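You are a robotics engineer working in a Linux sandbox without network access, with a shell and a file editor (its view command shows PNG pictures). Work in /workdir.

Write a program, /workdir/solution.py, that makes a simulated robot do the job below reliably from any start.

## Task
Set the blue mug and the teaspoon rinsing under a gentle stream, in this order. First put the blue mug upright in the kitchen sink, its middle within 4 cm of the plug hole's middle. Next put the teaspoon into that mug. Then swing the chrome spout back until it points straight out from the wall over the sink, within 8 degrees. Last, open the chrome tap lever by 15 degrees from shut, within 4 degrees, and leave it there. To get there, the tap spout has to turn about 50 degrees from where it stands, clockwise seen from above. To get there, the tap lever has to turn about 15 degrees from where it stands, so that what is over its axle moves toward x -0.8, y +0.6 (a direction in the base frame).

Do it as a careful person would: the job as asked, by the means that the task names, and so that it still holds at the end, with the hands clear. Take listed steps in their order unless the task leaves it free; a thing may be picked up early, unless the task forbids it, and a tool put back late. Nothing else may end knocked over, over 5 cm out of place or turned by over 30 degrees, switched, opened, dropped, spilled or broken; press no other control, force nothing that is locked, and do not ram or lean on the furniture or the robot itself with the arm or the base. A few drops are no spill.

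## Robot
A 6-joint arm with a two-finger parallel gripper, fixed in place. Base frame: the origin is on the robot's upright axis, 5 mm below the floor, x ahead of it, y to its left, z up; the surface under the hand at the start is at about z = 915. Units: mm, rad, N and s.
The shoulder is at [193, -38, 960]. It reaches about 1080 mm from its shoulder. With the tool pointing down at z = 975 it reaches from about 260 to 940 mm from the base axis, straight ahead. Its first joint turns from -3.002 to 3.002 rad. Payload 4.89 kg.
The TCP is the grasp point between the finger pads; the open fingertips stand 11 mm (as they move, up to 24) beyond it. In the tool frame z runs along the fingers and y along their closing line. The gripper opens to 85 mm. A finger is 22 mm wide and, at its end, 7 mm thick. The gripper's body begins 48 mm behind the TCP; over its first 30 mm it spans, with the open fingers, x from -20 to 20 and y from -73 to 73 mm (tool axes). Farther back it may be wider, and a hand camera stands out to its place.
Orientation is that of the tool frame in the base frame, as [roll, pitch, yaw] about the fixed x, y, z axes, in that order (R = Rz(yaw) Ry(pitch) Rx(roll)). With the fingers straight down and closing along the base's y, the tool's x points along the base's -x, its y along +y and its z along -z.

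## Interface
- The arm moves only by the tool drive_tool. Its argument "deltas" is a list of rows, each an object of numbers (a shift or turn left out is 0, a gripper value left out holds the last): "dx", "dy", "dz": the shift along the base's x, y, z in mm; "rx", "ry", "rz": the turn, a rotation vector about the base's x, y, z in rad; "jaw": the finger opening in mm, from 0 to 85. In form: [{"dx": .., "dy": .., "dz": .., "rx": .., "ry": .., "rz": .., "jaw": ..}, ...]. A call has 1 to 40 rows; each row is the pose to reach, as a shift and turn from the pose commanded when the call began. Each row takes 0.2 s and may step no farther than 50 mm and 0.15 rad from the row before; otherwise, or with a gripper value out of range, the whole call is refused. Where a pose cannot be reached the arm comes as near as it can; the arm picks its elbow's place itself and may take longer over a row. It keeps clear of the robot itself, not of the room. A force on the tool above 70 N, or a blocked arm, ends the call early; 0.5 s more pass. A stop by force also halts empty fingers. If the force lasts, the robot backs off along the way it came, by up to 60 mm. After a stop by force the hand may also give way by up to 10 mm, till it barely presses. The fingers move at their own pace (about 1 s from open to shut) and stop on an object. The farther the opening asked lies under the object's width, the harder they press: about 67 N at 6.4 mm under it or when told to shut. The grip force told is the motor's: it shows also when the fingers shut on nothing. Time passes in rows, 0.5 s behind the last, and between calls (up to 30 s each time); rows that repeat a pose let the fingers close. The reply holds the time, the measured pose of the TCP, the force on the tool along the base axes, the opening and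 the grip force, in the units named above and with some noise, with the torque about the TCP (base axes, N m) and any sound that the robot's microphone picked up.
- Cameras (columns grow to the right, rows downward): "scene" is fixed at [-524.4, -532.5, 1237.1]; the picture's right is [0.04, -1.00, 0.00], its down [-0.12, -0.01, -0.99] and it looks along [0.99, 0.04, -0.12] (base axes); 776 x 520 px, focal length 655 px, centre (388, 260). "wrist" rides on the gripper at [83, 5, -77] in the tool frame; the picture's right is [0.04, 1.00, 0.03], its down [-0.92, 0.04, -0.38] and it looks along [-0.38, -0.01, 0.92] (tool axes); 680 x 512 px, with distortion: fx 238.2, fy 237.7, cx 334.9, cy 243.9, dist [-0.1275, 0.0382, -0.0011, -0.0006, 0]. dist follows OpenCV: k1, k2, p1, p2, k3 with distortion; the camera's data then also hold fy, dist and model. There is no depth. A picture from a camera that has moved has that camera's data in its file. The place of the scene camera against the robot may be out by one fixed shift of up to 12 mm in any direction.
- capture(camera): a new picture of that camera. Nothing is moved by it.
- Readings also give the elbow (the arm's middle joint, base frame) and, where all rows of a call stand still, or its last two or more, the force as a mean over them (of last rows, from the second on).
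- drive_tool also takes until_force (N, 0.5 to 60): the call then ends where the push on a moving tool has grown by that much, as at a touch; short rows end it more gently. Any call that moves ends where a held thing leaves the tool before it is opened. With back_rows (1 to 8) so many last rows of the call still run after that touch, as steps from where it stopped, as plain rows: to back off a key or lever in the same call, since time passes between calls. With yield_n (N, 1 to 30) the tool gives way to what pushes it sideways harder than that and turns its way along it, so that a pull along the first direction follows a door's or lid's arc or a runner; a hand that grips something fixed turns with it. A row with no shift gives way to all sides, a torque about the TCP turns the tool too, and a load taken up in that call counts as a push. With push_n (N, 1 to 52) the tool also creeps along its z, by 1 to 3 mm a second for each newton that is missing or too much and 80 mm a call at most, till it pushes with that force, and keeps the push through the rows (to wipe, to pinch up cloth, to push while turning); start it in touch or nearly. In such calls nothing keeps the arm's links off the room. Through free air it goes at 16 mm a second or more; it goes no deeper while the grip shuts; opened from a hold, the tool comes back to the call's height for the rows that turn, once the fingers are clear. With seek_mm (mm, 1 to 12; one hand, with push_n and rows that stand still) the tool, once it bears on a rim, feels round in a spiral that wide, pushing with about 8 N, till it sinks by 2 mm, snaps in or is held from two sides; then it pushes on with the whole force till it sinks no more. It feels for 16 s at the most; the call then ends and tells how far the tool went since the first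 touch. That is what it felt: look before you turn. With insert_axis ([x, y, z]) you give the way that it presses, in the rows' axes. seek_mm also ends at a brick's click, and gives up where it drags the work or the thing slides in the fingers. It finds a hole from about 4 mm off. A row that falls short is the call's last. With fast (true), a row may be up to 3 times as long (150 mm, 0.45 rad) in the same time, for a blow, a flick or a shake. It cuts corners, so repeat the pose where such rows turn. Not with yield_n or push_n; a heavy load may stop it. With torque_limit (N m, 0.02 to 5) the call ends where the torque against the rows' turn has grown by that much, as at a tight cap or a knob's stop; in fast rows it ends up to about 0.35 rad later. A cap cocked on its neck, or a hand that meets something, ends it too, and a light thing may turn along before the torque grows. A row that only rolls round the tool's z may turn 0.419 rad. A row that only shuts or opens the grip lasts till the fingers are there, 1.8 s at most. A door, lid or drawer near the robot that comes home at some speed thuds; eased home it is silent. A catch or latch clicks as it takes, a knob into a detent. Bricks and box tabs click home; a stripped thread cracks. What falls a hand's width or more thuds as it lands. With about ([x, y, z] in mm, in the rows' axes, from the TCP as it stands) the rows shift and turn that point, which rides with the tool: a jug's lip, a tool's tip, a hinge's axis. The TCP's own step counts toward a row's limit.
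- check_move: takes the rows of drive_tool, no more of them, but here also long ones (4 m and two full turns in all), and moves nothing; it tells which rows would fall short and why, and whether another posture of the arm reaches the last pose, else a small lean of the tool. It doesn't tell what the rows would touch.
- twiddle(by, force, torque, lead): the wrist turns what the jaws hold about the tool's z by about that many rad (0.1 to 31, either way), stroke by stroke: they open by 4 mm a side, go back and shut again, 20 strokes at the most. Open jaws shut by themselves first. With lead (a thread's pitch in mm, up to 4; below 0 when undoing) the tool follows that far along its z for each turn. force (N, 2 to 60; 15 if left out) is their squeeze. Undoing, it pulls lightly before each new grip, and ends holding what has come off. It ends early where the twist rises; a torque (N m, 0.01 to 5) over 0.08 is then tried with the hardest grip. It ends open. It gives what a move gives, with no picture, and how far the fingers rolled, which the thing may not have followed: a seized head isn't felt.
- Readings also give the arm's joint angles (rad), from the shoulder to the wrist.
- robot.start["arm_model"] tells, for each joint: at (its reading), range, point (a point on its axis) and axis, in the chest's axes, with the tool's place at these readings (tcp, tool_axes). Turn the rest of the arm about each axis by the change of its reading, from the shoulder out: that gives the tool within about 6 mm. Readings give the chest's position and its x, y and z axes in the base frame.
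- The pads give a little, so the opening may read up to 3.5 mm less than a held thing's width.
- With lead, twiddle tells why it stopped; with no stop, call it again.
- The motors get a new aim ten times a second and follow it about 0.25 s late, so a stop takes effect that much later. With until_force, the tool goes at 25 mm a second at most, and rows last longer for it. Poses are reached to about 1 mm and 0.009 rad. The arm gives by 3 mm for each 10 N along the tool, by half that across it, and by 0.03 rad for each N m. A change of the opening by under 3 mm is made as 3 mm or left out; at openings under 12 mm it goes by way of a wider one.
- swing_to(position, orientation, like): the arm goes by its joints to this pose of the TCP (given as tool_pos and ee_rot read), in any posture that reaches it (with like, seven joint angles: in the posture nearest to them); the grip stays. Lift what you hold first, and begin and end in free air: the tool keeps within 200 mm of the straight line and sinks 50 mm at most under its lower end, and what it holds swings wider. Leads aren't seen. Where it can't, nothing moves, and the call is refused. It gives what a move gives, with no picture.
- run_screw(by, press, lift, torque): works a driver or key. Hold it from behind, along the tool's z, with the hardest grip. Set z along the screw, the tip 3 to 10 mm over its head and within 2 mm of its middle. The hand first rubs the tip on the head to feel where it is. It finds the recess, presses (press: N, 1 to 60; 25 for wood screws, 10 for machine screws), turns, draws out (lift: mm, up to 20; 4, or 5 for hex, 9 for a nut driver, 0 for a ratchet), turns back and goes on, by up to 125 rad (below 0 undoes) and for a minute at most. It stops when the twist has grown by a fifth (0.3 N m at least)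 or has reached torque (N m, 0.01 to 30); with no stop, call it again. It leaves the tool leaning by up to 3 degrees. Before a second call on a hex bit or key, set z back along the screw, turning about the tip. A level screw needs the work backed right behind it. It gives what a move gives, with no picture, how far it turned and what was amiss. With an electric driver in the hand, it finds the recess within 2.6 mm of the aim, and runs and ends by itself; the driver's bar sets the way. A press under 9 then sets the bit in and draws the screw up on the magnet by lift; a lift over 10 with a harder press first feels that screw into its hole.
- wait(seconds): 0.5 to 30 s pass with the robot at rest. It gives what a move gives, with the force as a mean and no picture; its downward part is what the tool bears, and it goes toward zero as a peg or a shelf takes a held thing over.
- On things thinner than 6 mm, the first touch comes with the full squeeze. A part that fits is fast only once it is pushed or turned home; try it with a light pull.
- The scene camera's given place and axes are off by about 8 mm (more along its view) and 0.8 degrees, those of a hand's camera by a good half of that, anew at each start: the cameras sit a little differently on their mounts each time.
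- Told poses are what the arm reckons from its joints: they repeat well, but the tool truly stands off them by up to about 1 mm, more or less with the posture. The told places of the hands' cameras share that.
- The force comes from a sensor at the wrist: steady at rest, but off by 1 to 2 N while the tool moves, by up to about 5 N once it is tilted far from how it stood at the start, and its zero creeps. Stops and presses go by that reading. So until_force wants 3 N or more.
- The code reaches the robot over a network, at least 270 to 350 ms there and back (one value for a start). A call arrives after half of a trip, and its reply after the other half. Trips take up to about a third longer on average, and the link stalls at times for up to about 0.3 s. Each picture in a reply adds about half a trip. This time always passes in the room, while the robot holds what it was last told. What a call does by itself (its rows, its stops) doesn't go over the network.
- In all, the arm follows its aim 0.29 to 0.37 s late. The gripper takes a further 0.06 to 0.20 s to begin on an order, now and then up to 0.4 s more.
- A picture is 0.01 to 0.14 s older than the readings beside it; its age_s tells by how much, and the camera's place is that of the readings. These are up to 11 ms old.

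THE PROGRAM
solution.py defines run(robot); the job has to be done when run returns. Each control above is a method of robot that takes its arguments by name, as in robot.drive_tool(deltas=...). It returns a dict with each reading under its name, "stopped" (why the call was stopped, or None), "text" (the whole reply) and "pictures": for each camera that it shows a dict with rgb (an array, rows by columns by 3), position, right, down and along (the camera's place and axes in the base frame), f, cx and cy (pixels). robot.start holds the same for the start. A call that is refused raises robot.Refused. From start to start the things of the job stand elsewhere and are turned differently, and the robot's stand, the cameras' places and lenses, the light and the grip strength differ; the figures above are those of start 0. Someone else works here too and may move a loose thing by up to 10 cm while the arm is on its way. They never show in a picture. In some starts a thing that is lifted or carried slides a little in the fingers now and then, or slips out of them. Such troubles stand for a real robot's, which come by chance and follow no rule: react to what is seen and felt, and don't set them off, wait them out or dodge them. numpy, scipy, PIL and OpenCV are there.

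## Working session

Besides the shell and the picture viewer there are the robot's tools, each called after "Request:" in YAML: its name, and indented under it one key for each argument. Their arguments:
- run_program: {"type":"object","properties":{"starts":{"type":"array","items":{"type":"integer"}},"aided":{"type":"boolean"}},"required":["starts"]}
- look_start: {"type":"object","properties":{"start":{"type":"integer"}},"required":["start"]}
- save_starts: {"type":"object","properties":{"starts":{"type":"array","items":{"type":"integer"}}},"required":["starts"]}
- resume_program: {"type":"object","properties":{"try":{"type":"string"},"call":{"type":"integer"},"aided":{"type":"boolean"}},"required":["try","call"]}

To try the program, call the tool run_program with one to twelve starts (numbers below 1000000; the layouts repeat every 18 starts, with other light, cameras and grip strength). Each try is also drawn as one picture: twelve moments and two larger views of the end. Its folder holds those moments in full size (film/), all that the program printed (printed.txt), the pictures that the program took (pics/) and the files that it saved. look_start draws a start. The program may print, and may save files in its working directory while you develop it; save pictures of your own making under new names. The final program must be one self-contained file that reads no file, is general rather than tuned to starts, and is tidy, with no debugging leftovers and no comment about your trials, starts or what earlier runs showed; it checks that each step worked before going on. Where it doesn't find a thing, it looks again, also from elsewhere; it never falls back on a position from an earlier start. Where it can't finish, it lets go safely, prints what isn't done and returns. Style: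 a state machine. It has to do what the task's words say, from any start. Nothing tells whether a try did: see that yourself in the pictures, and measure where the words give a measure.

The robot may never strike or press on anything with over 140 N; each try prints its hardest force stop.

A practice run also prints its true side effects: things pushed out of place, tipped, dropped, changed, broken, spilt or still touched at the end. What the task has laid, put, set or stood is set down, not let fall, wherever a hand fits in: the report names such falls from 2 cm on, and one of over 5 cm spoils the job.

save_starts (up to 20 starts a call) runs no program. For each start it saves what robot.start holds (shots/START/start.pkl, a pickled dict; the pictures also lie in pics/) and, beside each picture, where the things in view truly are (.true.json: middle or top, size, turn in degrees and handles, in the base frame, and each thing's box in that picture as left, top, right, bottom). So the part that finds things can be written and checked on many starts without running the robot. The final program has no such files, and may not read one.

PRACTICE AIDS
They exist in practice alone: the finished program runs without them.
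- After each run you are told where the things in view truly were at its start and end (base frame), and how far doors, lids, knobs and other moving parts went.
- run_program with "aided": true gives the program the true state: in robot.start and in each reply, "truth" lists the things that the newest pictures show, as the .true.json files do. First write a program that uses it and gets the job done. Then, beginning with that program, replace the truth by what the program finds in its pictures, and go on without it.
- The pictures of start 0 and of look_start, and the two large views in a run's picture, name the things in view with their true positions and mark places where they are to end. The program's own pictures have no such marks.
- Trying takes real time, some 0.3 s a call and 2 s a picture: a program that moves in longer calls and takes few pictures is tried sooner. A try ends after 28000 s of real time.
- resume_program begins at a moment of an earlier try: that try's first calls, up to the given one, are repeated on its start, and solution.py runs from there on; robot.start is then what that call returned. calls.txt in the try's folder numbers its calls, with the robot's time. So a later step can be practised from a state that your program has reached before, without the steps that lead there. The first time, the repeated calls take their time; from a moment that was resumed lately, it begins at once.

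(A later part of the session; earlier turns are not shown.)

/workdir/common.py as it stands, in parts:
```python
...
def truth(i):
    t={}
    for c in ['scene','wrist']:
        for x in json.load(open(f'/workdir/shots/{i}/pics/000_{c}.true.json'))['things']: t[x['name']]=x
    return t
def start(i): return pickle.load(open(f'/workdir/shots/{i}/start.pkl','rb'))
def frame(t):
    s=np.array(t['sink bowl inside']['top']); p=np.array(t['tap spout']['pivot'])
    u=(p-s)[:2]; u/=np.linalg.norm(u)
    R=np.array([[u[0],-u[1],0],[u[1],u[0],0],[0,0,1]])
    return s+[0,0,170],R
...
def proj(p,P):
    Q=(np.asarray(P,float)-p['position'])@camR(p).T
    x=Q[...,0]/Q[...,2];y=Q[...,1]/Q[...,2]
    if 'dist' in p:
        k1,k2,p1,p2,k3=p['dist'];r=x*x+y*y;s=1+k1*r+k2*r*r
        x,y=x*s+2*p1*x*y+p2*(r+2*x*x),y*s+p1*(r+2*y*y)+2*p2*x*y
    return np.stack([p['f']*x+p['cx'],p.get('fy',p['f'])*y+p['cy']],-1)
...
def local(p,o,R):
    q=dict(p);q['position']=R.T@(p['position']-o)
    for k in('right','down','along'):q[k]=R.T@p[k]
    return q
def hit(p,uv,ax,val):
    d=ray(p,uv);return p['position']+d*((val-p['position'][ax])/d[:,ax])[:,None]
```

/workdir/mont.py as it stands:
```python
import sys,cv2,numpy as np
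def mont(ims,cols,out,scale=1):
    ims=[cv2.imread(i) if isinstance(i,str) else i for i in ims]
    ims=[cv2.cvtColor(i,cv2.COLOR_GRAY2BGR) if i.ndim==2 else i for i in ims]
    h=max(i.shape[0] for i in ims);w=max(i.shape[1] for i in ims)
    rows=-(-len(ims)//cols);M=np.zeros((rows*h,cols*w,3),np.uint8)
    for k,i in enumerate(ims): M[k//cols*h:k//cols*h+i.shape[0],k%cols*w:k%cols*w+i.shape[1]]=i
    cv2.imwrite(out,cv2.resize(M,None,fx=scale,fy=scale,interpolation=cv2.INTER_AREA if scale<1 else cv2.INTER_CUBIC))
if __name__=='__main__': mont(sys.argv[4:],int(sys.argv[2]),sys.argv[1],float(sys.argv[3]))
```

Request:
run_program:
  starts: [0,1,3,4,7,9,10,13,14,17]
  aided: true

```text
start 0: the program ran to its end; ended at 24 s after 28 calls; force stops 0; side effects: none; picture: runs/004_start0/film.png
truly, at the start (base frame, mm): mug middle [688.0, -16.0, 962.0], turned 26.0 degrees; sink bowl inside top [336.0, -547.0, 745.0], turned -131.0 degrees; teaspoon middle [472.0, -181.0, 922.0], turned 24.0 degrees; tap spout middle [438.0, -713.0, 1187.0], turned to 50.0 degrees (shut 0.0, open 60.0); tap lever middle [476.0, -745.0, 987.0], turned to 0.0 degrees (shut 0.0, open 40.0); cereal bowl middle [-144.0, -757.0, 949.0], turned -157.0 degrees
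truly, at the end (base frame, mm): mug middle [688.0, -16.0, 962.0], turned 26.0 degrees; sink bowl inside top [336.0, -547.0, 745.0], turned -131.0 degrees; teaspoon middle [472.0, -181.0, 922.0], turned 24.0 degrees; tap spout middle [438.0, -713.0, 1187.0], turned to 50.0 degrees (shut 0.0, open 60.0); tap lever middle [476.0, -745.0, 987.0], turned to 0.0 degrees (shut 0.0, open 40.0)
truly, parts that move: tap spout turns from 0 (shut) to 60 (open) degrees: 50 at the start, 50 to 50 on the way, 50 at the end; tap lever turns from 0 (shut) to 40 (open) degrees: 0 at the start, 0 to 0 on the way, 0 at the end

start 1: the program ran to its end; ended at 47 s after 28 calls; force stops 0; side effects: none; picture: runs/004_start1/film.png
truly, at the start (base frame, mm): mug middle [260.0, 551.0, 958.0], turned -45.0 degrees; sink bowl inside top [649.0, 245.0, 740.0], turned -45.0 degrees; teaspoon middle [248.0, 349.0, 917.0], turned -38.0 degrees; tap spout middle [823.0, 333.0, 1183.0], turned to 50.0 degrees (shut 0.0, open 60.0); tap lever middle [858.0, 368.0, 982.0], turned to 0.0 degrees (shut 0.0, open 40.0); noodle cup middle [406.0, 486.0, 963.0], turned 77.0 degrees; mug middle [131.0, 614.0, 958.0], turned 5.0 degrees; kettle lid middle [384.0, 775.0, 1125.0], turned to -0.0 degrees (shut 0.0, open 82.0); kettle switch middle [345.0, 673.0, 948.0], turned to 0.0 degrees (shut 0.0, open 14.0)
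truly, at the end (base frame, mm): mug middle [260.0, 551.0, 958.0], turned -45.0 degrees; sink bowl inside top [649.0, 245.0, 740.0], turned -45.0 degrees; teaspoon middle [248.0, 349.0, 917.0], turned -38.0 degrees; tap spout middle [823.0, 333.0, 1183.0], turned to 50.0 degrees (shut 0.0, open 60.0); tap lever middle [858.0, 368.0, 982.0], turned to 0.0 degrees (shut 0.0, open 40.0); noodle cup middle [406.0, 486.0, 963.0], turned 77.0 degrees; plug middle [671.0, 548.0, 926.0], turned -45.0 degrees
truly, parts that move: tap spout turns from 0 (shut) to 60 (open) degrees: 50 at the start, 50 to 50 on the way, 50 at the end; tap lever turns from 0 (shut) to 40 (open) degrees: 0 at the start, 0 to 0 on the way, 0 at the end; kettle lid turns from 0 (shut) to 82 (open) degrees: -0 at the start, -0 to -0 on the way, -0 at the end; kettle switch turns from 0 (shut) to 14 (open) degrees: 0 at the start, 0 to 0 on the way, 0 at the end; toaster browning dial turns from 0 (shut) to 250 (open) degrees: 100 at the start, 100 to 100 on the way, 100 at the end; toaster lever slides from 0 (shut) to 76 (open) mm: -0 at the start, -0 to -0 on the way, -0 at the end; toaster cancel button slides from 0 (shut) to 2 (open) mm: -0 at the start, -0 to -0 on the way, -0 at the end

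start 3: the program ran to its end; ended at 42 s after 28 calls; force stops 0; side effects: none; picture: runs/004_start3/film.png
truly, at the start (base frame, mm): mug middle [374.0, 411.0, 957.0], turned 132.0 degrees; sink bowl inside top [708.0, 243.0, 740.0], turned -50.0 degrees; teaspoon middle [513.0, 527.0, 917.0], turned 143.0 degrees; tap spout middle [888.0, 315.0, 1182.0], turned to 50.0 degrees (shut 0.0, open 60.0); tap lever middle [927.0, 347.0, 982.0], turned to 0.0 degrees (shut 0.0, open 40.0); lid middle [353.0, 682.0, 1158.0], turned 95.0 degrees; mug middle [217.0, 528.0, 957.0], turned 0.0 degrees; fabric softener middle [353.0, 682.0, 1041.0], turned 95.0 degrees
truly, at the end (base frame, mm): mug middle [374.0, 411.0, 957.0], turned 132.0 degrees; sink bowl inside top [708.0, 243.0, 740.0], turned -50.0 degrees; teaspoon middle [513.0, 527.0, 917.0], turned 143.0 degrees; tap spout middle [888.0, 315.0, 1182.0], turned to 50.0 degrees (shut 0.0, open 60.0); tap lever middle [927.0, 347.0, 982.0], turned to 0.0 degrees (shut 0.0, open 40.0); lid middle [353.0, 682.0, 1158.0], turned 95.0 degrees; fabric softener middle [353.0, 682.0, 1041.0], turned 95.0 degrees; kettle lid middle [514.0, 780.0, 1124.0], turned to -0.0 degrees (shut 0.0, open 82.0); plug middle [769.0, 527.0, 926.0], turned -55.0 degrees; kettle switch middle [480.0, 675.0, 948.0], turned to 0.0 degrees (shut 0.0, open 14.0)
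truly, parts that move: tap spout turns from 0 (shut) to 60 (open) degrees: 50 at the start, 50 to 50 on the way, 50 at the end; tap lever turns from 0 (shut) to 40 (open) degrees: 0 at the start, 0 to 0 on the way, 0 at the end; kettle lid turns from 0 (shut) to 82 (open) degrees: -0 at the start, -0 to -0 on the way, -0 at the end; kettle switch turns from 0 (shut) to 14 (open) degrees: 0 at the start, 0 to 0 on the way, 0 at the end; toaster browning dial turns from 0 (shut) to 250 (open) degrees: 100 at the start, 100 to 100 on the way, 100 at the end; toaster lever slides from 0 (shut) to 76 (open) mm: -0 at the start, -0 to -0 on the way, -0 at the end; toaster cancel button slides from 0 (shut) to 2 (open) mm: -0 at the start, -0 to -0 on the way, -0 at the end

start 4: the program ran to its end; ended at 45 s after 28 calls; force stops 0; side effects: none; picture: runs/004_start4/film.png
truly, at the start (base frame, mm): mug middle [585.0, 184.0, 967.0], turned -96.0 degrees; sink bowl inside top [588.0, -286.0, 749.0], turned -96.0 degrees; teaspoon middle [722.0, 84.0, 926.0], turned 7.0 degrees; tap spout middle [765.0, -366.0, 1191.0], turned to 50.0 degrees (shut 0.0, open 60.0); tap lever middle [815.0, -372.0, 991.0], turned to 0.0 degrees (shut 0.0, open 40.0); energy drink can middle [423.0, 86.0, 980.0], turned 101.0 degrees
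truly, at the end (base frame, mm): mug middle [585.0, 184.0, 967.0], turned -96.0 degrees; sink bowl inside top [588.0, -286.0, 749.0], turned -96.0 degrees; teaspoon middle [722.0, 84.0, 926.0], turned 7.0 degrees; tap spout middle [765.0, -366.0, 1191.0], turned to 50.0 degrees (shut 0.0, open 60.0); tap lever middle [815.0, -372.0, 991.0], turned to 0.0 degrees (shut 0.0, open 40.0); energy drink can middle [423.0, 86.0, 980.0], turned 101.0 degrees; energy drink can middle [698.0, -119.0, 1608.0], turned -107.0 degrees; energy drink can middle [708.0, -39.0, 1608.0], turned -85.0 degrees; kettle lid middle [777.0, 197.0, 1134.0], turned to -0.0 degrees (shut 0.0, open 82.0); energy drink can middle [685.0, -200.0, 1608.0], turned -100.0 degrees; kettle switch middle [667.0, 189.0, 957.0], turned to 0.0 degrees (shut 0.0, open 14.0); kettle middle [765.0, 172.0, 1033.0], turned -114.0 degrees; plug middle [833.0, -136.0, 935.0], turned -91.0 degrees
truly, parts that move: tap spout turns from 0 (shut) to 60 (open) degrees: 50 at the start, 50 to 50 on the way, 50 at the end; tap lever turns from 0 (shut) to 40 (open) degrees: 0 at the start, 0 to 0 on the way, 0 at the end; kettle lid turns from 0 (shut) to 82 (open) degrees: -0 at the start, -0 to -0 on the way, -0 at the end; kettle switch turns from 0 (shut) to 14 (open) degrees: 0 at the start, 0 to 0 on the way, 0 at the end; toaster browning dial turns from 0 (shut) to 250 (open) degrees: 100 at the start, 100 to 100 on the way, 100 at the end; toaster lever slides from 0 (shut) to 76 (open) mm: -0 at the start, -0 to -0 on the way, -0 at the end; toaster cancel button slides from 0 (shut) to 2 (open) mm: -0 at the start, -0 to -0 on the way, -0 at the end

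start 7: the program ran to its end; ended at 43 s after 28 calls; force stops 0; side effects: none; picture: runs/004_start7/film.png
truly, at the start (base frame, mm): mug middle [653.0, 325.0, 951.0], turned 76.0 degrees; sink bowl inside top [661.0, -271.0, 734.0], turned -92.0 degrees; teaspoon middle [570.0, 73.0, 911.0], turned 43.0 degrees; tap spout middle [843.0, -337.0, 1176.0], turned to 50.0 degrees (shut 0.0, open 60.0); tap lever middle [893.0, -339.0, 976.0], turned to 0.0 degrees (shut 0.0, open 40.0)
truly, at the end (base frame, mm): mug middle [653.0, 325.0, 951.0], turned 76.0 degrees; sink bowl inside top [661.0, -271.0, 734.0], turned -92.0 degrees; teaspoon middle [570.0, 73.0, 911.0], turned 43.0 degrees; tap spout middle [843.0, -337.0, 1176.0], turned to 50.0 degrees (shut 0.0, open 60.0); tap lever middle [893.0, -339.0, 976.0], turned to 0.0 degrees (shut 0.0, open 40.0); kettle lid middle [801.0, 180.0, 1118.0], turned to -0.0 degrees (shut 0.0, open 82.0); kettle switch middle [749.0, 83.0, 942.0], turned to 0.0 degrees (shut 0.0, open 14.0); kettle middle [816.0, 156.0, 1018.0], turned -56.0 degrees; plug middle [894.0, -98.0, 920.0], turned -86.0 degrees
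truly, parts that move: tap spout turns from 0 (shut) to 60 (open) degrees: 50 at the start, 50 to 50 on the way, 50 at the end; tap lever turns from 0 (shut) to 40 (open) degrees: 0 at the start, 0 to 0 on the way, 0 at the end; kettle lid turns from 0 (shut) to 82 (open) degrees: -0 at the start, -0 to -0 on the way, -0 at the end; kettle switch turns from 0 (shut) to 14 (open) degrees: 0 at the start, 0 to 0 on the way, 0 at the end; toaster browning dial turns from 0 (shut) to 250 (open) degrees: 100 at the start, 100 to 100 on the way, 100 at the end; toaster lever slides from 0 (shut) to 76 (open) mm: -0 at the start, -0 to -0 on the way, -0 at the end; toaster cancel button slides from 0 (shut) to 2 (open) mm: -0 at the start, -0 to -0 on the way, -0 at the end

start 9: the program ran to its end; ended at 44 s after 28 calls; force stops 0; side effects: none; picture: runs/004_start9/film.png
truly, at the start (base frame, mm): mug middle [546.0, 307.0, 951.0], turned -65.0 degrees; sink bowl inside top [677.0, -190.0, 733.0], turned -84.0 degrees; teaspoon middle [378.0, 154.0, 910.0], turned -90.0 degrees; tap spout middle [867.0, -232.0, 1176.0], turned to 50.0 degrees (shut 0.0, open 60.0); tap lever middle [917.0, -227.0, 975.0], turned to 0.0 degrees (shut 0.0, open 40.0)
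truly, at the end (base frame, mm): mug middle [546.0, 307.0, 951.0], turned -65.0 degrees; sink bowl inside top [677.0, -190.0, 733.0], turned -84.0 degrees; teaspoon middle [378.0, 154.0, 910.0], turned -90.0 degrees; tap spout middle [867.0, -232.0, 1176.0], turned to 50.0 degrees (shut 0.0, open 60.0); tap lever middle [917.0, -227.0, 975.0], turned to 0.0 degrees (shut 0.0, open 40.0); paperback middle [661.0, 158.0, 992.0], turned 152.0 degrees; plug middle [880.0, 30.0, 919.0], turned -85.0 degrees
truly, parts that move: tap spout turns from 0 (shut) to 60 (open) degrees: 50 at the start, 50 to 50 on the way, 50 at the end; tap lever turns from 0 (shut) to 40 (open) degrees: 0 at the start, 0 to 0 on the way, 0 at the end; kettle lid turns from 0 (shut) to 82 (open) degrees: -0 at the start, -0 to -0 on the way, -0 at the end; kettle switch turns from 0 (shut) to 14 (open) degrees: 0 at the start, 0 to 0 on the way, 0 at the end; toaster browning dial turns from 0 (shut) to 250 (open) degrees: 100 at the start, 100 to 100 on the way, 100 at the end; toaster lever slides from 0 (shut) to 76 (open) mm: -0 at the start, -0 to -0 on the way, -0 at the end; toaster cancel button slides from 0 (shut) to 2 (open) mm: -0 at the start, -0 to -0 on the way, -0 at the end

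start 10: the program ran to its end; ended at 45 s after 28 calls; force stops 0; side effects: none; picture: runs/004_start10/film.png
truly, at the start (base frame, mm): mug middle [641.0, 333.0, 963.0], turned -3.0 degrees; sink bowl inside top [721.0, -198.0, 745.0], turned -85.0 degrees; teaspoon middle [689.0, 135.0, 923.0], turned -69.0 degrees; tap spout middle [910.0, -241.0, 1188.0], turned to 50.0 degrees (shut 0.0, open 60.0); tap lever middle [960.0, -236.0, 987.0], turned to 0.0 degrees (shut 0.0, open 40.0)
truly, at the end (base frame, mm): mug middle [641.0, 333.0, 963.0], turned -3.0 degrees; sink bowl inside top [721.0, -198.0, 745.0], turned -85.0 degrees; teaspoon middle [689.0, 135.0, 923.0], turned -69.0 degrees; tap spout middle [910.0, -241.0, 1188.0], turned to 50.0 degrees (shut 0.0, open 60.0); tap lever middle [960.0, -236.0, 987.0], turned to 0.0 degrees (shut 0.0, open 40.0); toilet roll middle [501.0, 150.0, 964.0], turned -110.0 degrees; kettle lid middle [860.0, 286.0, 1130.0], turned to -0.0 degrees (shut 0.0, open 82.0); kettle middle [840.0, 266.0, 1029.0], turned -135.0 degrees; plug middle [930.0, -2.0, 931.0], turned -90.0 degrees
truly, parts that move: tap spout turns from 0 (shut) to 60 (open) degrees: 50 at the start, 50 to 50 on the way, 50 at the end; tap lever turns from 0 (shut) to 40 (open) degrees: 0 at the start, 0 to 0 on the way, 0 at the end; kettle lid turns from 0 (shut) to 82 (open) degrees: -0 at the start, -0 to -0 on the way, -0 at the end; kettle switch turns from 0 (shut) to 14 (open) degrees: 0 at the start, 0 to 0 on the way, 0 at the end; toaster browning dial turns from 0 (shut) to 250 (open) degrees: 100 at the start, 100 to 100 on the way, 100 at the end; toaster lever slides from 0 (shut) to 76 (open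) mm: -0 at the start, -0 to -0 on the way, -0 at the end; toaster cancel button slides from 0 (shut) to 2 (open) mm: -0 at the start, -0 to -0 on the way, -0 at the end

start 13: the program ran to its end; ended at 44 s after 28 calls; force stops 0; side effects: none; picture: runs/004_start13/film.png
truly, at the start (base frame, mm): mug middle [506.0, 360.0, 951.0], turned 180.0 degrees; sink bowl inside top [701.0, -193.0, 734.0], turned -84.0 degrees; teaspoon middle [458.0, 122.0, 911.0], turned -24.0 degrees; tap spout middle [891.0, -233.0, 1176.0], turned to 50.0 degrees (shut 0.0, open 60.0); tap lever middle [941.0, -228.0, 975.0], turned to 0.0 degrees (shut 0.0, open 40.0); lid middle [594.0, 203.0, 1028.0], turned 32.0 degrees; stain powder tub middle [594.0, 203.0, 966.0], turned 32.0 degrees; energy drink can middle [416.0, 256.0, 965.0], turned 28.0 degrees
truly, at the end (base frame, mm): mug middle [506.0, 360.0, 951.0], turned 180.0 degrees; sink bowl inside top [701.0, -193.0, 734.0], turned -84.0 degrees; teaspoon middle [458.0, 122.0, 911.0], turned -24.0 degrees; tap spout middle [891.0, -233.0, 1176.0], turned to 50.0 degrees (shut 0.0, open 60.0); tap lever middle [941.0, -228.0, 975.0], turned to 0.0 degrees (shut 0.0, open 40.0); lid middle [594.0, 203.0, 1028.0], turned 32.0 degrees; stain powder tub middle [594.0, 203.0, 966.0], turned 32.0 degrees; kettle lid middle [770.0, 309.0, 1118.0], turned to -0.0 degrees (shut 0.0, open 82.0); kettle switch middle [681.0, 244.0, 942.0], turned to 0.0 degrees (shut 0.0, open 14.0); kettle middle [773.0, 282.0, 1017.0], turned -82.0 degrees; energy drink can middle [416.0, 256.0, 965.0], turned 28.0 degrees; plug middle [911.0, 24.0, 919.0], turned -87.0 degrees
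truly, parts that move: tap spout turns from 0 (shut) to 60 (open) degrees: 50 at the start, 50 to 50 on the way, 50 at the end; tap lever turns from 0 (shut) to 40 (open) degrees: 0 at the start, 0 to 0 on the way, 0 at the end; kettle lid turns from 0 (shut) to 82 (open) degrees: -0 at the start, -0 to -0 on the way, -0 at the end; kettle switch turns from 0 (shut) to 14 (open) degrees: 0 at the start, 0 to 0 on the way, 0 at the end; toaster lever slides from 0 (shut) to 76 (open) mm: -0 at the start, -0 to -0 on the way, -0 at the end; toaster browning dial turns from 0 (shut) to 250 (open) degrees: 100 at the start, 100 to 100 on the way, 100 at the end; toaster cancel button slides from 0 (shut) to 2 (open) mm: -0 at the start, -0 to -0 on the way, -0 at the end

start 14: the program ran to its end; ended at 46 s after 28 calls; force stops 0; side effects: none; picture: runs/004_start14/film.png
truly, at the start (base frame, mm): mug middle [621.0, 133.0, 960.0], turned 14.0 degrees; sink bowl inside top [666.0, -324.0, 743.0], turned -96.0 degrees; teaspoon middle [656.0, 6.0, 920.0], turned -8.0 degrees; tap spout middle [843.0, -404.0, 1185.0], turned to 50.0 degrees (shut 0.0, open 60.0); tap lever middle [893.0, -410.0, 984.0], turned to 0.0 degrees (shut 0.0, open 40.0); mug middle [537.0, 276.0, 960.0], turned -46.0 degrees; lid middle [654.0, 303.0, 1056.0], turned 157.0 degrees
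truly, at the end (base frame, mm): mug middle [621.0, 133.0, 960.0], turned 14.0 degrees; sink bowl inside top [666.0, -324.0, 743.0], turned -96.0 degrees; teaspoon middle [656.0, 6.0, 920.0], turned -8.0 degrees; tap spout middle [843.0, -404.0, 1185.0], turned to 50.0 degrees (shut 0.0, open 60.0); tap lever middle [893.0, -410.0, 984.0], turned to 0.0 degrees (shut 0.0, open 40.0); kettle lid middle [833.0, 161.0, 1127.0], turned to -0.0 degrees (shut 0.0, open 82.0); kettle switch middle [759.0, 80.0, 951.0], turned to 0.0 degrees (shut 0.0, open 14.0); kettle middle [842.0, 135.0, 1026.0], turned -71.0 degrees; plug middle [908.0, -171.0, 928.0], turned -101.0 degrees
truly, parts that move: tap spout turns from 0 (shut) to 60 (open) degrees: 50 at the start, 50 to 50 on the way, 50 at the end; tap lever turns from 0 (shut) to 40 (open) degrees: 0 at the start, 0 to 0 on the way, 0 at the end; kettle lid turns from 0 (shut) to 82 (open) degrees: -0 at the start, -0 to -0 on the way, -0 at the end; kettle switch turns from 0 (shut) to 14 (open) degrees: 0 at the start, 0 to 0 on the way, 0 at the end; toaster browning dial turns from 0 (shut) to 250 (open) degrees: 100 at the start, 100 to 100 on the way, 100 at the end; toaster lever slides from 0 (shut) to 76 (open) mm: -0 at the start, -0 to -0 on the way, -0 at the end; toaster cancel button slides from 0 (shut) to 2 (open) mm: -0 at the start, -0 to -0 on the way, -0 at the end

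start 17: the program ran to its end; ended at 43 s after 28 calls; force stops 0; side effects: none; picture: runs/004_start17/film.png
truly, at the start (base frame, mm): mug middle [644.0, 86.0, 949.0], turned 117.0 degrees; sink bowl inside top [656.0, -299.0, 732.0], turned -93.0 degrees; teaspoon middle [492.0, 105.0, 909.0], turned 67.0 degrees; tap spout middle [837.0, -369.0, 1174.0], turned to 50.0 degrees (shut 0.0, open 60.0); tap lever middle [887.0, -372.0, 974.0], turned to 0.0 degrees (shut 0.0, open 40.0)
truly, at the end (base frame, mm): mug middle [644.0, 86.0, 949.0], turned 117.0 degrees; sink bowl inside top [656.0, -299.0, 732.0], turned -93.0 degrees; teaspoon middle [492.0, 105.0, 909.0], turned 67.0 degrees; tap spout middle [837.0, -369.0, 1174.0], turned to 50.0 degrees (shut 0.0, open 60.0); tap lever middle [887.0, -372.0, 974.0], turned to 0.0 degrees (shut 0.0, open 40.0); kettle lid middle [785.0, 212.0, 1116.0], turned to -0.0 degrees (shut 0.0, open 82.0); kettle middle [773.0, 187.0, 1016.0], turned -115.0 degrees; kettle switch middle [675.0, 206.0, 940.0], turned to 0.0 degrees (shut 0.0, open 14.0); plug middle [892.0, -109.0, 918.0], turned -89.0 degrees
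truly, parts that move: tap spout turns from 0 (shut) to 60 (open) degrees: 50 at the start, 50 to 50 on the way, 50 at the end; tap lever turns from 0 (shut) to 40 (open) degrees: 0 at the start, 0 to 0 on the way, 0 at the end; kettle lid turns from 0 (shut) to 82 (open) degrees: -0 at the start, -0 to -0 on the way, -0 at the end; kettle switch turns from 0 (shut) to 14 (open) degrees: 0 at the start, 0 to 0 on the way, 0 at the end; toaster lever slides from 0 (shut) to 76 (open) mm: -0 at the start, -0 to -0 on the way, -0 at the end; toaster browning dial turns from 0 (shut) to 250 (open) degrees: 100 at the start, 100 to 100 on the way, 100 at the end; toaster cancel button slides from 0 (shut) to 2 (open) mm: -0 at the start, -0 to -0 on the way, -0 at the end
```

```bash
cd /workdir; cat >> common.py <<'E'
from mont import mont
def ortho(p,x0,x1,y0,y1,z,s):
    X,Y=np.meshgrid(np.arange(x0,x1,s),np.arange(y0,y1,s),indexing='ij')
    uv=proj(p,np.stack([X,Y,X*0+z],-1)).astype(np.float32)
    return cv2.remap(p['rgb'][...,::-1],uv[...,0],uv[...,1],cv2.INTER_CUBIC)
E
python3 -c "
from common import *
ims=[]
for i in [0,1,3,4,7,9,10,13,14,17]:
    o,R,st,log=pickle.load(open(f'runs/004_start{i}/log.pkl','rb'))
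    c=R.T@(np.array(truth(i)['teaspoon']['centre'])-o)
    for k in (2,3,9,10,11,12,13):
        ims.append(ortho(local(log[k][1]['pictures']['wrist'],o,R),c[0]-90,c[0]+89.9,c[1]-90,c[1]+89.9,0,1.2))
mont(ims,7,'v/a.png')
"
```

```text
(no output)
```

View /workdir/v/a.png

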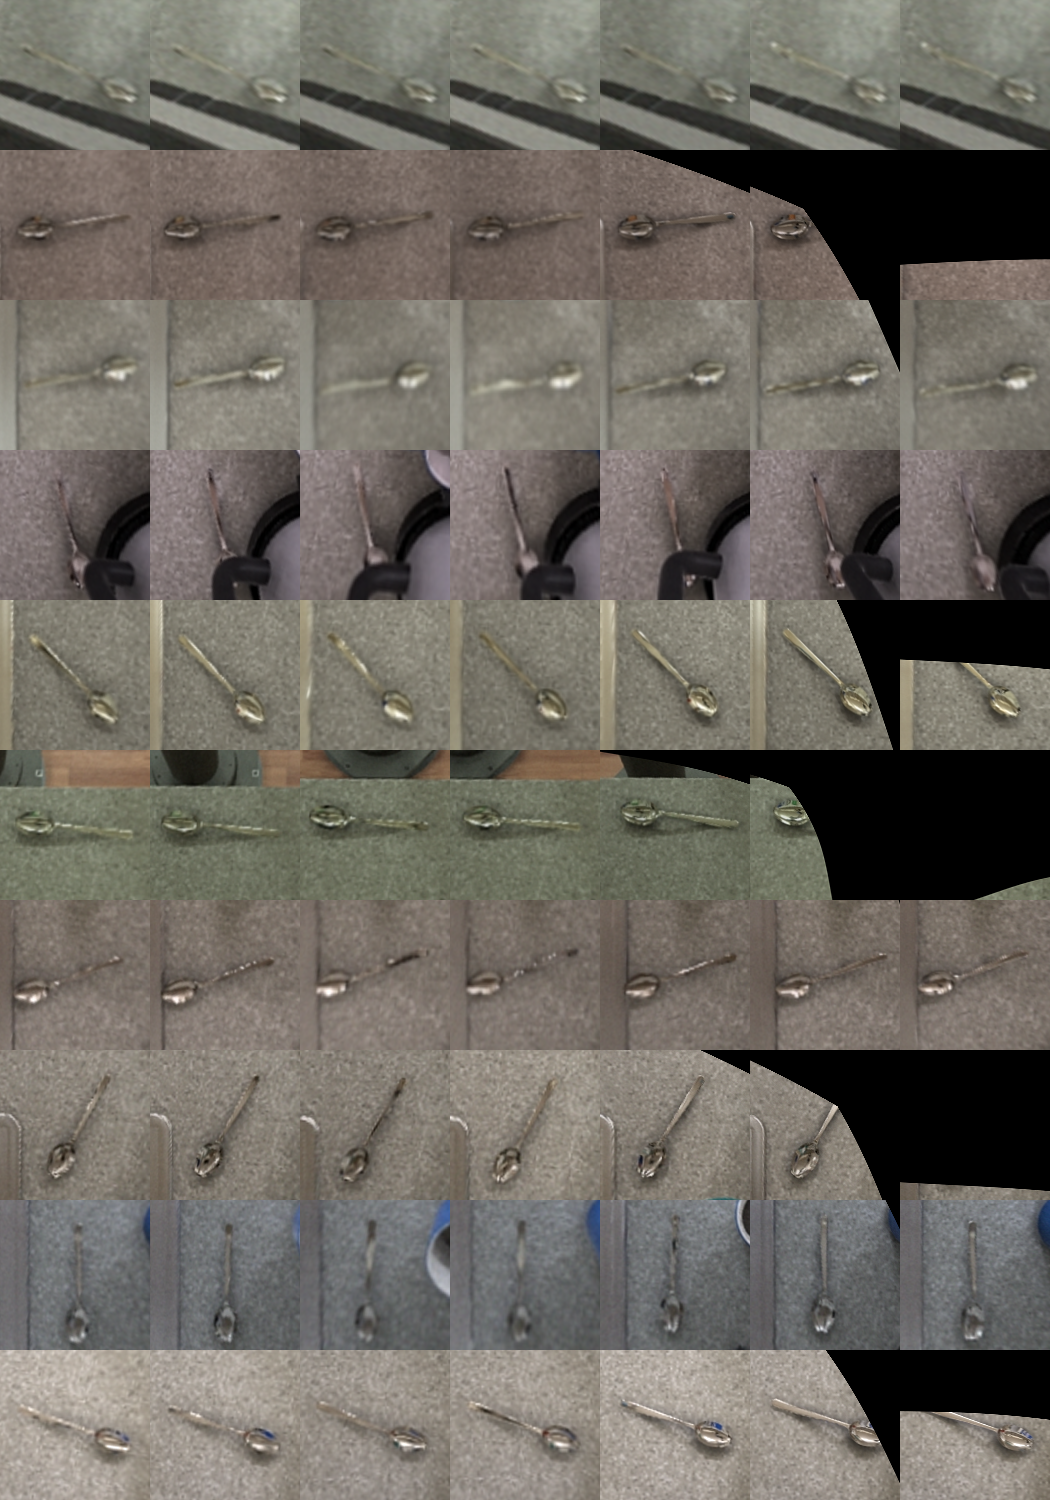

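```bash
cd /workdir; python3 -c "
from common import *
np.set_printoptions(precision=0,suppress=True)
o,R,st,log=pickle.load(open(f'runs/004_start0/log.pkl','rb'))
for r,c in log[:4]: print(R.T@(r['tool_pos']-o),r['joint angles'],r['stopped'])
print(log[1][0]['text'])
for i in [1,3,4,7,9,10,13,14,17]:
    o,R,st,log=pickle.load(open(f'runs/004_start{i}/log.pkl','rb'))
    print(i,[ (k,set(r)-set(log[0][0])) for k,(r,c) in enumerate(log) if set(r)-set(log[0][0])])
"; python3 mont.py v/a.png 2 0.7 runs/004_start0/film/00* runs/004_start0/film/11*
```

```text
[-215. -179.  379.] [-1.827, 0.159, 0.0, 1.0, 1.159, 1.571, -1.749] None
[-215. -179.  379.] [-1.827, 0.161, 0.0, 0.998, 1.157, 1.571, -1.749] None
[-215. -179.  379.] [-1.827, 0.161, 0.0, 0.998, 1.157, 1.571, -1.749] None
[-215. -179.  379.] [-1.827, 0.161, 0.0, 0.998, 1.157, 1.571, -1.749] None
time: 2.8
tool_pos: [56.0, -543.6, 1294.4]
ee_rot: [3.141, 0.0, 3.063]
force: [-0.2, -0.1, 0.0]
torque: [0.01, -0.03, -0.01]
gripper_width: 85.0
finger_force: 0.0
joint angles: [-1.827, 0.161, 0.0, 0.998, 1.157, 1.571, -1.749]
elbow: [50.1, -67.0, 1379.9]
out of reach, approached as far as the arm can: row 1 (row 1: the arm would meet the robot's body; short by 36.0 mm and 0.105 rad)
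joints allow a turn about the tool's z of: [4.712, -1.222]
chest position: [-0.1, 0.1, 960.1]
chest axes: [[1.0, 0.0, 0.0], [0.0, 1.0, 0.0], [0.0, 0.0, 1.0]]
1 []
3 []
4 []
7 []
9 []
10 []
13 []
14 []
17 []
```

View /workdir/v/a.png

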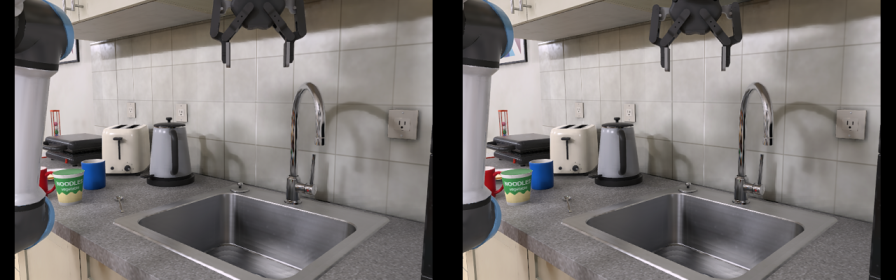

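```bash
cd /workdir; cp solution.py survey_prog.py; cat > solution.py <<'E'
import numpy as np, pickle
def fk(q1,q2,z):
    e=np.array([425*np.sin(q2),425*np.cos(q2)])
    dz=z+242-960-e[1]
    r=e[0]+np.sqrt(392**2-dz**2)+100
    return np.array([60+r*np.cos(q1)-127*np.sin(q1),r*np.sin(q1)+127*np.cos(q1),z])
def run(robot):
    log=[]
    p0=np.array(robot.start['tool_pos'])
    for z in (1260,1100):
      for q1 in np.arange(-2.1,-1.0,.15):
        pts=[fk(-1.85,.4,1280),fk(q1,.45,z)]+[fk(q1,q2,z) for q2 in np.arange(.4,-.65,-.05)]
        rows=[dict(zip(['dx','dy','dz'],map(float,p-p0))) for p in pts]
        r=robot.check_move(deltas=rows)
        log.append((z,q1,r['text']))
    pickle.dump(log,open('log.pkl','wb'))
E
```

```text
(no output)
```

Request:
run_program:
  starts: [0]
  aided: true

```text
start 0: the program ran to its end; ended at 6 s after 16 calls; force stops 0; side effects: none; picture: runs/005_start0/film.png
truly, at the start (base frame, mm): mug middle [688.0, -16.0, 962.0], turned 26.0 degrees; sink bowl inside top [336.0, -547.0, 745.0], turned -131.0 degrees; teaspoon middle [472.0, -181.0, 922.0], turned 24.0 degrees; tap spout middle [438.0, -713.0, 1187.0], turned to 50.0 degrees (shut 0.0, open 60.0); tap lever middle [476.0, -745.0, 987.0], turned to 0.0 degrees (shut 0.0, open 40.0); cereal bowl middle [-144.0, -757.0, 949.0], turned -157.0 degrees
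truly, at the end (base frame, mm): mug middle [688.0, -16.0, 962.0], turned 26.0 degrees; sink bowl inside top [336.0, -547.0, 745.0], turned -131.0 degrees; teaspoon middle [472.0, -181.0, 922.0], turned 24.0 degrees; tap spout middle [438.0, -713.0, 1187.0], turned to 50.0 degrees (shut 0.0, open 60.0); tap lever middle [476.0, -745.0, 987.0], turned to 0.0 degrees (shut 0.0, open 40.0); cereal bowl middle [-144.0, -757.0, 949.0], turned -157.0 degrees
truly, parts that move: tap spout turns from 0 (shut) to 60 (open) degrees: 50 at the start, 50 to 50 on the way, 50 at the end; tap lever turns from 0 (shut) to 40 (open) degrees: 0 at the start, 0 to 0 on the way, 0 at the end
```

```bash
cd /workdir; python3 -c "
import pickle,re,glob
log=pickle.load(open(sorted(glob.glob('runs/*_start0'))[-1]+'/log.pkl','rb'))
print(log[3][2][:900])
for z,q,t in log: print(z,round(q,2),t[:130])
"
```

```text
would fall short: row 15, 16, 17, 18, 19, 20, 21, 22, 23 (row 15: the arm would meet the robot's body; short by 14.0 mm and 0.0 rad; no clear posture reaches the last pose from here; it does with the tool turned by [-0.262, 0.0, 0.0] rad about the base axes)
1260 -2.1 would fall short: row 2, 3, 4, 5, 6, 7, 8, 9, 10, 11, 12, 13, 14, 15, 16, 17, 18, 19, 20, 21, 22, 23 (row 2: the arm would meet th
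1260 -1.95 would fall short: row 2, 3, 4, 5, 6, 7, 8, 9, 10, 11, 12, 13, 14, 15, 16, 17, 18, 19, 20, 21, 22, 23 (row 2: the arm would meet th
1260 -1.8 would fall short: row 11, 12, 13, 14, 15, 16, 17, 18, 19, 20, 21, 22, 23 (row 11: the arm would meet the robot's body; short by 17
1260 -1.65 would fall short: row 15, 16, 17, 18, 19, 20, 21, 22, 23 (row 15: the arm would meet the robot's body; short by 14.0 mm and 0.0 ra
1260 -1.5 would fall short: row 17, 18, 19, 20, 21, 22, 23 (row 17: the arm would meet the robot's body; short by 8.0 mm and 0.0 rad; no cle
1260 -1.35 would fall short: row 20, 21, 22, 23 (row 20: the arm would meet the robot's body; short by 14.0 mm and 0.0 rad; another posture o
1260 -1.2 every row is in reach
1260 -1.05 every row is in reach
1100 -2.1 would fall short: row 2, 3, 4, 5, 6, 7, 8, 9, 10, 11, 12, 13, 14, 15, 16, 17, 18, 19, 20, 21, 22, 23 (row 2: the arm would meet th
1100 -1.95 would fall short: row 2, 3, 4, 5, 6, 7, 8, 9, 10, 11, 12, 13, 14, 15, 16, 17, 18, 19, 20, 21, 22, 23 (row 2: the arm would meet th
1100 -1.8 every row is in reach
1100 -1.65 every row is in reach
1100 -1.5 every row is in reach
1100 -1.35 every row is in reach
1100 -1.2 every row is in reach
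1100 -1.05 every row is in reach
```

```bash
cd /workdir; python3 -c "
from common import *
np.set_printoptions(precision=0,suppress=True)
log=pickle.load(open('runs/005_start0/log.pkl','rb'))
for k in (0,1,8,9): print(log[k][2][100:220])
print(hit(start(0)['pictures']['wrist'],[(503,137)],2,798))
print(hit(start(9)['pictures']['scene'],[(1510-776,960-520)],2,798))
p=start(6)['pictures']['scene']
print(hit(p,[(652,380)],2,798))
print(hit(p,[(613,10),(640,44),(690,35),(695,10),(640,0)],1,-130))
p=start(4)['pictures']['scene']
print(hit(p,[(160,10),(130,37),(65,33),(15,130),(72,130)],1,-130))
a=start(6)['pictures']['scene']['rgb'][0:200,380:776,::-1]
b=start(11)['pictures']['scene']['rgb'][0:200,0:200,::-1]
c=start(10)['pictures']['scene']['rgb'][0:200,450:620,::-1]
mont([np.hstack([a,b,c])],1,'v/a.png',2)
"
```

```text
 (row 2: the arm would meet the robot's body; short by 144.0 mm and 0.0 rad; no clear posture reaches the last pose from
 (row 2: the arm would meet the robot's body; short by 43.0 mm and 0.0 rad; no clear posture reaches the last pose from 
 (row 2: the arm would meet the robot's body; short by 226.0 mm and 0.0 rad; no clear posture reaches the last pose from
 (row 2: the arm would meet the robot's body; short by 130.0 mm and 0.0 rad; another posture of the arm reaches the last
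[[ -90. -177.  798.]]
[[ -74. -184.  798.]]
[[ -68. -136.  798.]]
[[  93. -130. 1544.]
 [  36. -130. 1485.]
 [ -58. -130. 1501.]
 [ -62. -130. 1544.]
 [  44. -130. 1561.]]
[[ 108. -130. 1517.]
 [  64. -130. 1487.]
 [ -13. -130. 1488.]
 [ -77. -130. 1398.]
 [ -17. -130. 1393.]]
```

View /workdir/v/a.png

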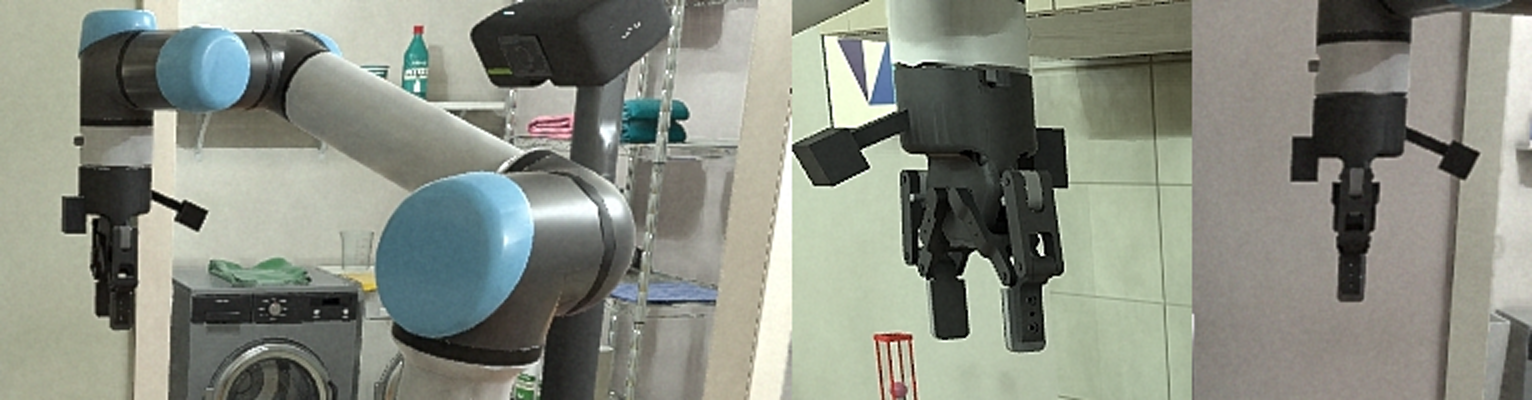

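```bash
cd /workdir; mkdir -p src; cat > src/a_head.py <<'E'
"""Rinse the blue mug and the teaspoon: mug into the sink, spoon into the mug, spout, lever."""
import numpy as np
import cv2
from scipy import ndimage, optimize
from scipy.spatial.transform import Rotation

UP = np.array([0.0, 0.0, 1.0])
OPEN = 85.0


def heading(angle):
    """Level unit vector(s) at this angle from the x axis."""
    return np.stack([np.cos(angle), np.sin(angle), np.zeros_like(angle)], -1)


def wrap(angle):
    return (angle + np.pi) % (2 * np.pi) - np.pi


def about_z(angle):
    return Rotation.from_rotvec(np.multiply.outer(angle, UP)).as_matrix()


def grid(*axes):
    """All combinations of the axes' values, with the coordinates last."""
    return np.stack(np.meshgrid(*axes, indexing="ij"), -1).astype(float)


def level_grid(x0, x1, y0, y1, step, z=0.0):
    return grid(np.arange(x0, x1, step), np.arange(y0, y1, step), [z])[:, :, 0]


def blur(image, sigma):
    return cv2.GaussianBlur(image.astype(np.float32), (0, 0), sigma)


def masked_blur(image, mask, sigma):
    return blur(image * mask, sigma) / (blur(mask, sigma) + 1e-6)


def fingertip(jaw):
    """How far the fingertips stand beyond the TCP at this opening."""
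    return np.sqrt(57.0 ** 2 - (jaw / 2 - 6.0) ** 2) - 33.0


def gripper_balls(jaw):
    """Balls (x, y, z, radius; tool frame) that fill the fingers and the palm."""
    half, tip = jaw / 2, fingertip(jaw)
    side = [(x, half + 4, tip - back, 6) for x in (-6, 6) for back in (5, 14)]
    side += [(0, half + 8, tip - 27, 12), (0, half + 13, tip - 44, 17), (0, half * 0.6 + 34, tip - 64, 17),
             (0, half * 0.3 + 44, -68, 17), (0, 46, -85, 17), (0, half * 0.5 + 12, -48, 20)]
    return np.array(side + [(x, -y, z, r) for x, y, z, r in side] + [(0, 0, -84, 37)], float)
E
cat > src/b_view.py <<'E'


class Frame:
    """Where the sink frame lies in the base frame."""

    def __init__(self, origin, yaw):
        self.origin, self.yaw, self.axes = np.array(origin, float), yaw, about_z(yaw)

    def local(self, point):
        return (np.asarray(point, float) - self.origin) @ self.axes

    def moved(self, shift, turn=0.0):
        return Frame(self.origin + self.axes @ shift, self.yaw + turn)


class Rig:
    """What all wrist pictures share: the lens, the error of its mount and the sink frame."""

    def __init__(self, reading):
        picture = reading["pictures"]["wrist"]
        self.frame = Frame([0, 0, COUNTER_GUESS], 0.0)
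        self.mount_error = np.zeros(6)
        self.focal = np.array([picture["f"], picture.get("fy", picture["f"])], np.float32)
        self.centre = np.array([picture["cx"], picture["cy"]], np.float32) - 0.5
        self.dist = [float(k) for k in picture.get("dist", np.zeros(5))]
        self.size = picture["rgb"].shape[:2]
        tool = Rotation.from_euler("xyz", reading["ee_rot"]).as_matrix()
        self.eye = (picture["position"] - np.array(reading["tool_pos"])) @ tool
        self.eye_axes = np.array([picture[k] for k in ("right", "down", "along")]) @ tool

    def unhidden(self, jaw):
        """Mask of the pixels that look past the gripper."""
        rows, cols = self.size
        pixels = grid(np.arange(1.5, rows, 4), np.arange(1.5, cols, 4))[..., ::-1]
        flat = cv2.undistortPointsIter(((pixels - self.centre) / self.focal).reshape(-1, 1, 2), np.eye(3),
                                       np.array(self.dist), None, None, (cv2.TERM_CRITERIA_COUNT, 30, 0))
        rays = np.c_[flat[:, 0], np.ones(len(flat))] @ self.eye_axes
        rays /= np.linalg.norm(rays, axis=1, keepdims=True)
        balls = gripper_balls(jaw)
        to_ball = balls[:, :3] - self.eye - self.mount_error[:3] @ self.eye_axes
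        miss = (to_ball ** 2).sum(1) - np.maximum(rays @ to_ball.T, 0) ** 2
        free = (miss > (balls[:, 3] + 6) ** 2).all(1).reshape(pixels.shape[:2])
        return cv2.resize(free.astype(np.float32), (cols, rows), interpolation=cv2.INTER_NEAREST)


class View:
    """A wrist picture that can be read at points of the sink frame."""

    def __init__(self, rig, picture, jaw):
        self.rig = rig
        self.told_place = np.array(picture["position"], float)
        self.told_axes = np.array([picture[k] for k in ("right", "down", "along")], float)
        self.image = np.dstack([picture["rgb"].astype(np.float32), rig.unhidden(jaw)])

    def camera(self, mount_error=None):
        """The camera's place and its axes (as rows)."""
        error = self.rig.mount_error if mount_error is None else mount_error
        axes = Rotation.from_rotvec(error[3:]).as_matrix() @ self.told_axes
        return self.rig.frame.local(self.told_place + error[:3] @ self.told_axes), axes @ self.rig.frame.axes

    def pixels(self, points):
        place, axes = self.camera()
        seen = (np.reshape(points, (-1, 3)).astype(np.float32) - np.float32(place)) @ np.float32(axes.T)
        depth = np.maximum(seen[:, 2], 1.0)
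        x, y = seen[:, 0] / depth, seen[:, 1] / depth
        k1, k2, p1, p2, k3 = self.rig.dist
        r2 = np.minimum(x * x + y * y, 4.0)
        radial = 1 + r2 * (k1 + r2 * (k2 + r2 * k3))
        bent = np.stack([x * radial + 2 * p1 * x * y + p2 * (r2 + 2 * x * x),
                         y * radial + 2 * p2 * x * y + p1 * (r2 + 2 * y * y)], -1)
        bent[(r2 >= 4.0) | (depth <= 1.0)] = -9.0
        return (bent * self.rig.focal + self.rig.centre).reshape(np.shape(points)[:-1] + (2,))

    def colour(self, points):
        """RGB at the points, and whether each is in sight."""
        shape = np.shape(points)[:-1]
        read = cv2.remap(self.image, self.pixels(points).reshape(shape[0], -1, 2), None, cv2.INTER_LINEAR)
        read = read.reshape(shape + (4,))
        return read[..., :3], read[..., 3] > 0.99

    def shade(self, points):
        """Log brightness at the points, and whether each is in sight."""
        rgb, seen = self.colour(points)
        return np.log(rgb[..., 0] + rgb[..., 1] + rgb[..., 2] + 45), seen


def match_speckle(views, reach):
    """Patches of counter seen twice: both views' numbers and both rays (camera axes)."""
    step, half = 2.0, 13
    plane = level_grid(-340, 260, -460, 860, step)
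    span = half + reach
    spots = [(i, j) for i in range(span, plane.shape[0] - span, 20) for j in range(span, plane.shape[1] - span, 20)
             if abs(plane[i, j, 1]) > 290 or plane[i, j, 0] < -245]
    details, wholes = [], []
    for view in views:
        shade, seen = view.shade(plane)
        near = np.linalg.norm(plane - view.camera()[0], axis=-1) < 560
        details.append(np.tanh((blur(shade, 0.7) - blur(shade, 3.0)) / 0.06))
        wholes.append(ndimage.minimum_filter(seen, 2 * half + 9) & near)
    cameras = [view.camera() for view in views]
    pairs, rays = [], []
    for i, j in spots:
        lookers = [k for k, whole in enumerate(wholes) if whole[i, j]]
        for a, b in itertools.combinations(lookers, 2):
            fit = cv2.matchTemplate(details[b][i - span:i + span + 1, j - span:j + span + 1],
                                    details[a][i - half:i + half + 1, j - half:j + half + 1], cv2.TM_CCOEFF_NORMED)
            _, best, _, (v, u) = cv2.minMaxLoc(fit)
            if best < 0.5 or not (0 < u < 2 * reach and 0 < v < 2 * reach):
                continue
            before, after = fit[[u - 1, u], [v, v - 1]], fit[[u + 1, u], [v, v + 1]]
            sharpness = 2 * best - before - after
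            if sharpness.min() > 0.08:
                shift = (np.array([u, v]) - reach + (after - before) / (2 * sharpness)) * step
                pairs.append((a, b))
                rays.append([cameras[a][1] @ (plane[i, j] - cameras[a][0]),
                             cameras[b][1] @ (plane[i, j] + np.r_[shift, 0] - cameras[b][0])])
    return np.array(pairs), np.array(rays)


def calibrate(rig, views):
    """Fit the camera's mount and the counter's height so that the views agree on the speckle."""
    for reach in (14, 4):
        pairs, rays = match_speckle(views, reach)
        if len(pairs) < 60:
            return False

        def misses(unknown):
            places, axes = map(np.array, zip(*[view.camera(unknown[:6]) for view in views]))
            way = np.einsum("nki,nkij->nkj", rays, axes[pairs])
            hits = places[pairs] + way * (unknown[6] - places[pairs][..., 2:]) / way[..., 2:]
            return np.r_[(hits[:, 0, :2] - hits[:, 1, :2]).ravel(), unknown[:3] / 10, unknown[3:6] / 0.02]

        unknown = np.r_[rig.mount_error, 0.0]
        for scale in (3.0, 0.6):
            fit = optimize.least_squares(misses, unknown, loss="cauchy", f_scale=scale, x_scale="jac")
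            unknown = fit.x
        rig.mount_error, rig.frame = unknown[:6], rig.frame.moved(unknown[6] * UP)
        DEBUG and print("cal", len(pairs), np.round(unknown * [1, 1, 1, 57, 57, 57, 1], 2), np.median(np.abs(fit.fun)).round(2))  #DBG
    return np.median(np.abs(fit.fun)) < 0.8
E
cat > dev.py <<'E'
import itertools,glob,time
from common import *
DEBUG=True; COUNTER_GUESS=912
for f in sorted(glob.glob('/workdir/src/*.py')): exec(compile(open(f).read(),f,'exec'))
np.set_printoptions(precision=2,suppress=True,linewidth=160)
S4=[1,3,4,7,9,10,13,14,17]
def load4(i,cal=True):
    import os
    o,R,st,log=pickle.load(open(f'runs/004_start{i}/log.pkl','rb'))
    rig=Rig(st); rig.frame=Frame([o[0],o[1],912],np.arctan2(R[1,0],R[0,0]))
    f=f'v/cal{i}.pkl'
    if cal and os.path.exists(f): rig.mount_error,oo,yy=pickle.load(open(f,'rb')); rig.frame=Frame(oo,yy)
    views=[View(rig,c['pictures']['wrist'],85) for r,c in log]
    return rig,views,o
E
python3 -c "
from dev import *
for i in S4:
    rig,views,o=load4(i,False);t=time.time()
    ok=calibrate(rig,views);print(i,ok,'dz',(rig.frame.origin-o)[2].round(1),round(time.time()-t,1))
    pickle.dump((rig.mount_error,rig.frame.origin,rig.frame.yaw),open(f'v/cal{i}.pkl','wb'))
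"
```

```text
cal 2970 [ 0.65  0.36  1.69  0.15  0.2   0.05 -1.75] 0.22
cal 3009 [ 0.64  0.32  1.74  0.15  0.2   0.06 -0.11] 0.19
1 True dz 0.1 1.7
cal 2714 [-1.4  -2.84 -6.22 -0.15  0.09  0.15 -2.42] 0.23
cal 2592 [-1.47 -2.96 -6.31 -0.13  0.08  0.15  0.02] 0.2
3 True dz -0.4 1.6
cal 3217 [ 1.56  0.86 -6.11  0.15 -0.32  0.92  8.45] 0.22
cal 3586 [ 1.58  0.7  -6.01  0.16 -0.32  0.93 -0.18] 0.2
4 True dz 1.3 1.8
cal 3311 [ 0.56  1.33  3.1  -0.14 -0.08 -0.4  -6.2 ] 0.31
cal 3434 [ 0.5   1.28  3.29 -0.15 -0.09 -0.39 -0.22] 0.25
7 True dz 1.6 1.7
cal 2962 [ 8.17  3.05  6.4  -0.12  0.26  0.49 -8.51] 0.25
cal 3003 [ 8.21  3.08  6.43 -0.13  0.26  0.49 -0.04] 0.2
9 True dz 0.4 1.7
cal 3000 [ 3.94  4.54 -0.69  0.43  0.21 -0.01  4.55] 0.23
cal 3070 [ 3.9   4.43 -0.64  0.44  0.2  -0.01 -0.13] 0.19
10 True dz 1.4 1.6
cal 1992 [-0.7  -2.08 -1.56 -0.32  0.09  0.16 -8.96] 0.23
cal 2152 [-0.76 -1.97 -1.63 -0.33  0.08  0.15  0.12] 0.17
13 True dz -0.8 1.5
cal 2247 [ 5.77 -1.51 -1.92 -0.22 -0.04  0.11  0.25] 0.28
cal 2500 [ 5.76 -1.37 -1.92 -0.24 -0.04  0.11  0.09] 0.24
14 True dz -0.7 1.5
cal 3382 [-1.69 -0.83  0.46  0.26 -0.52 -0.3  -9.08] 0.28
cal 3460 [-1.7  -0.78  0.45  0.25 -0.52 -0.31  0.  ] 0.23
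17 True dz 0.9 1.7
```

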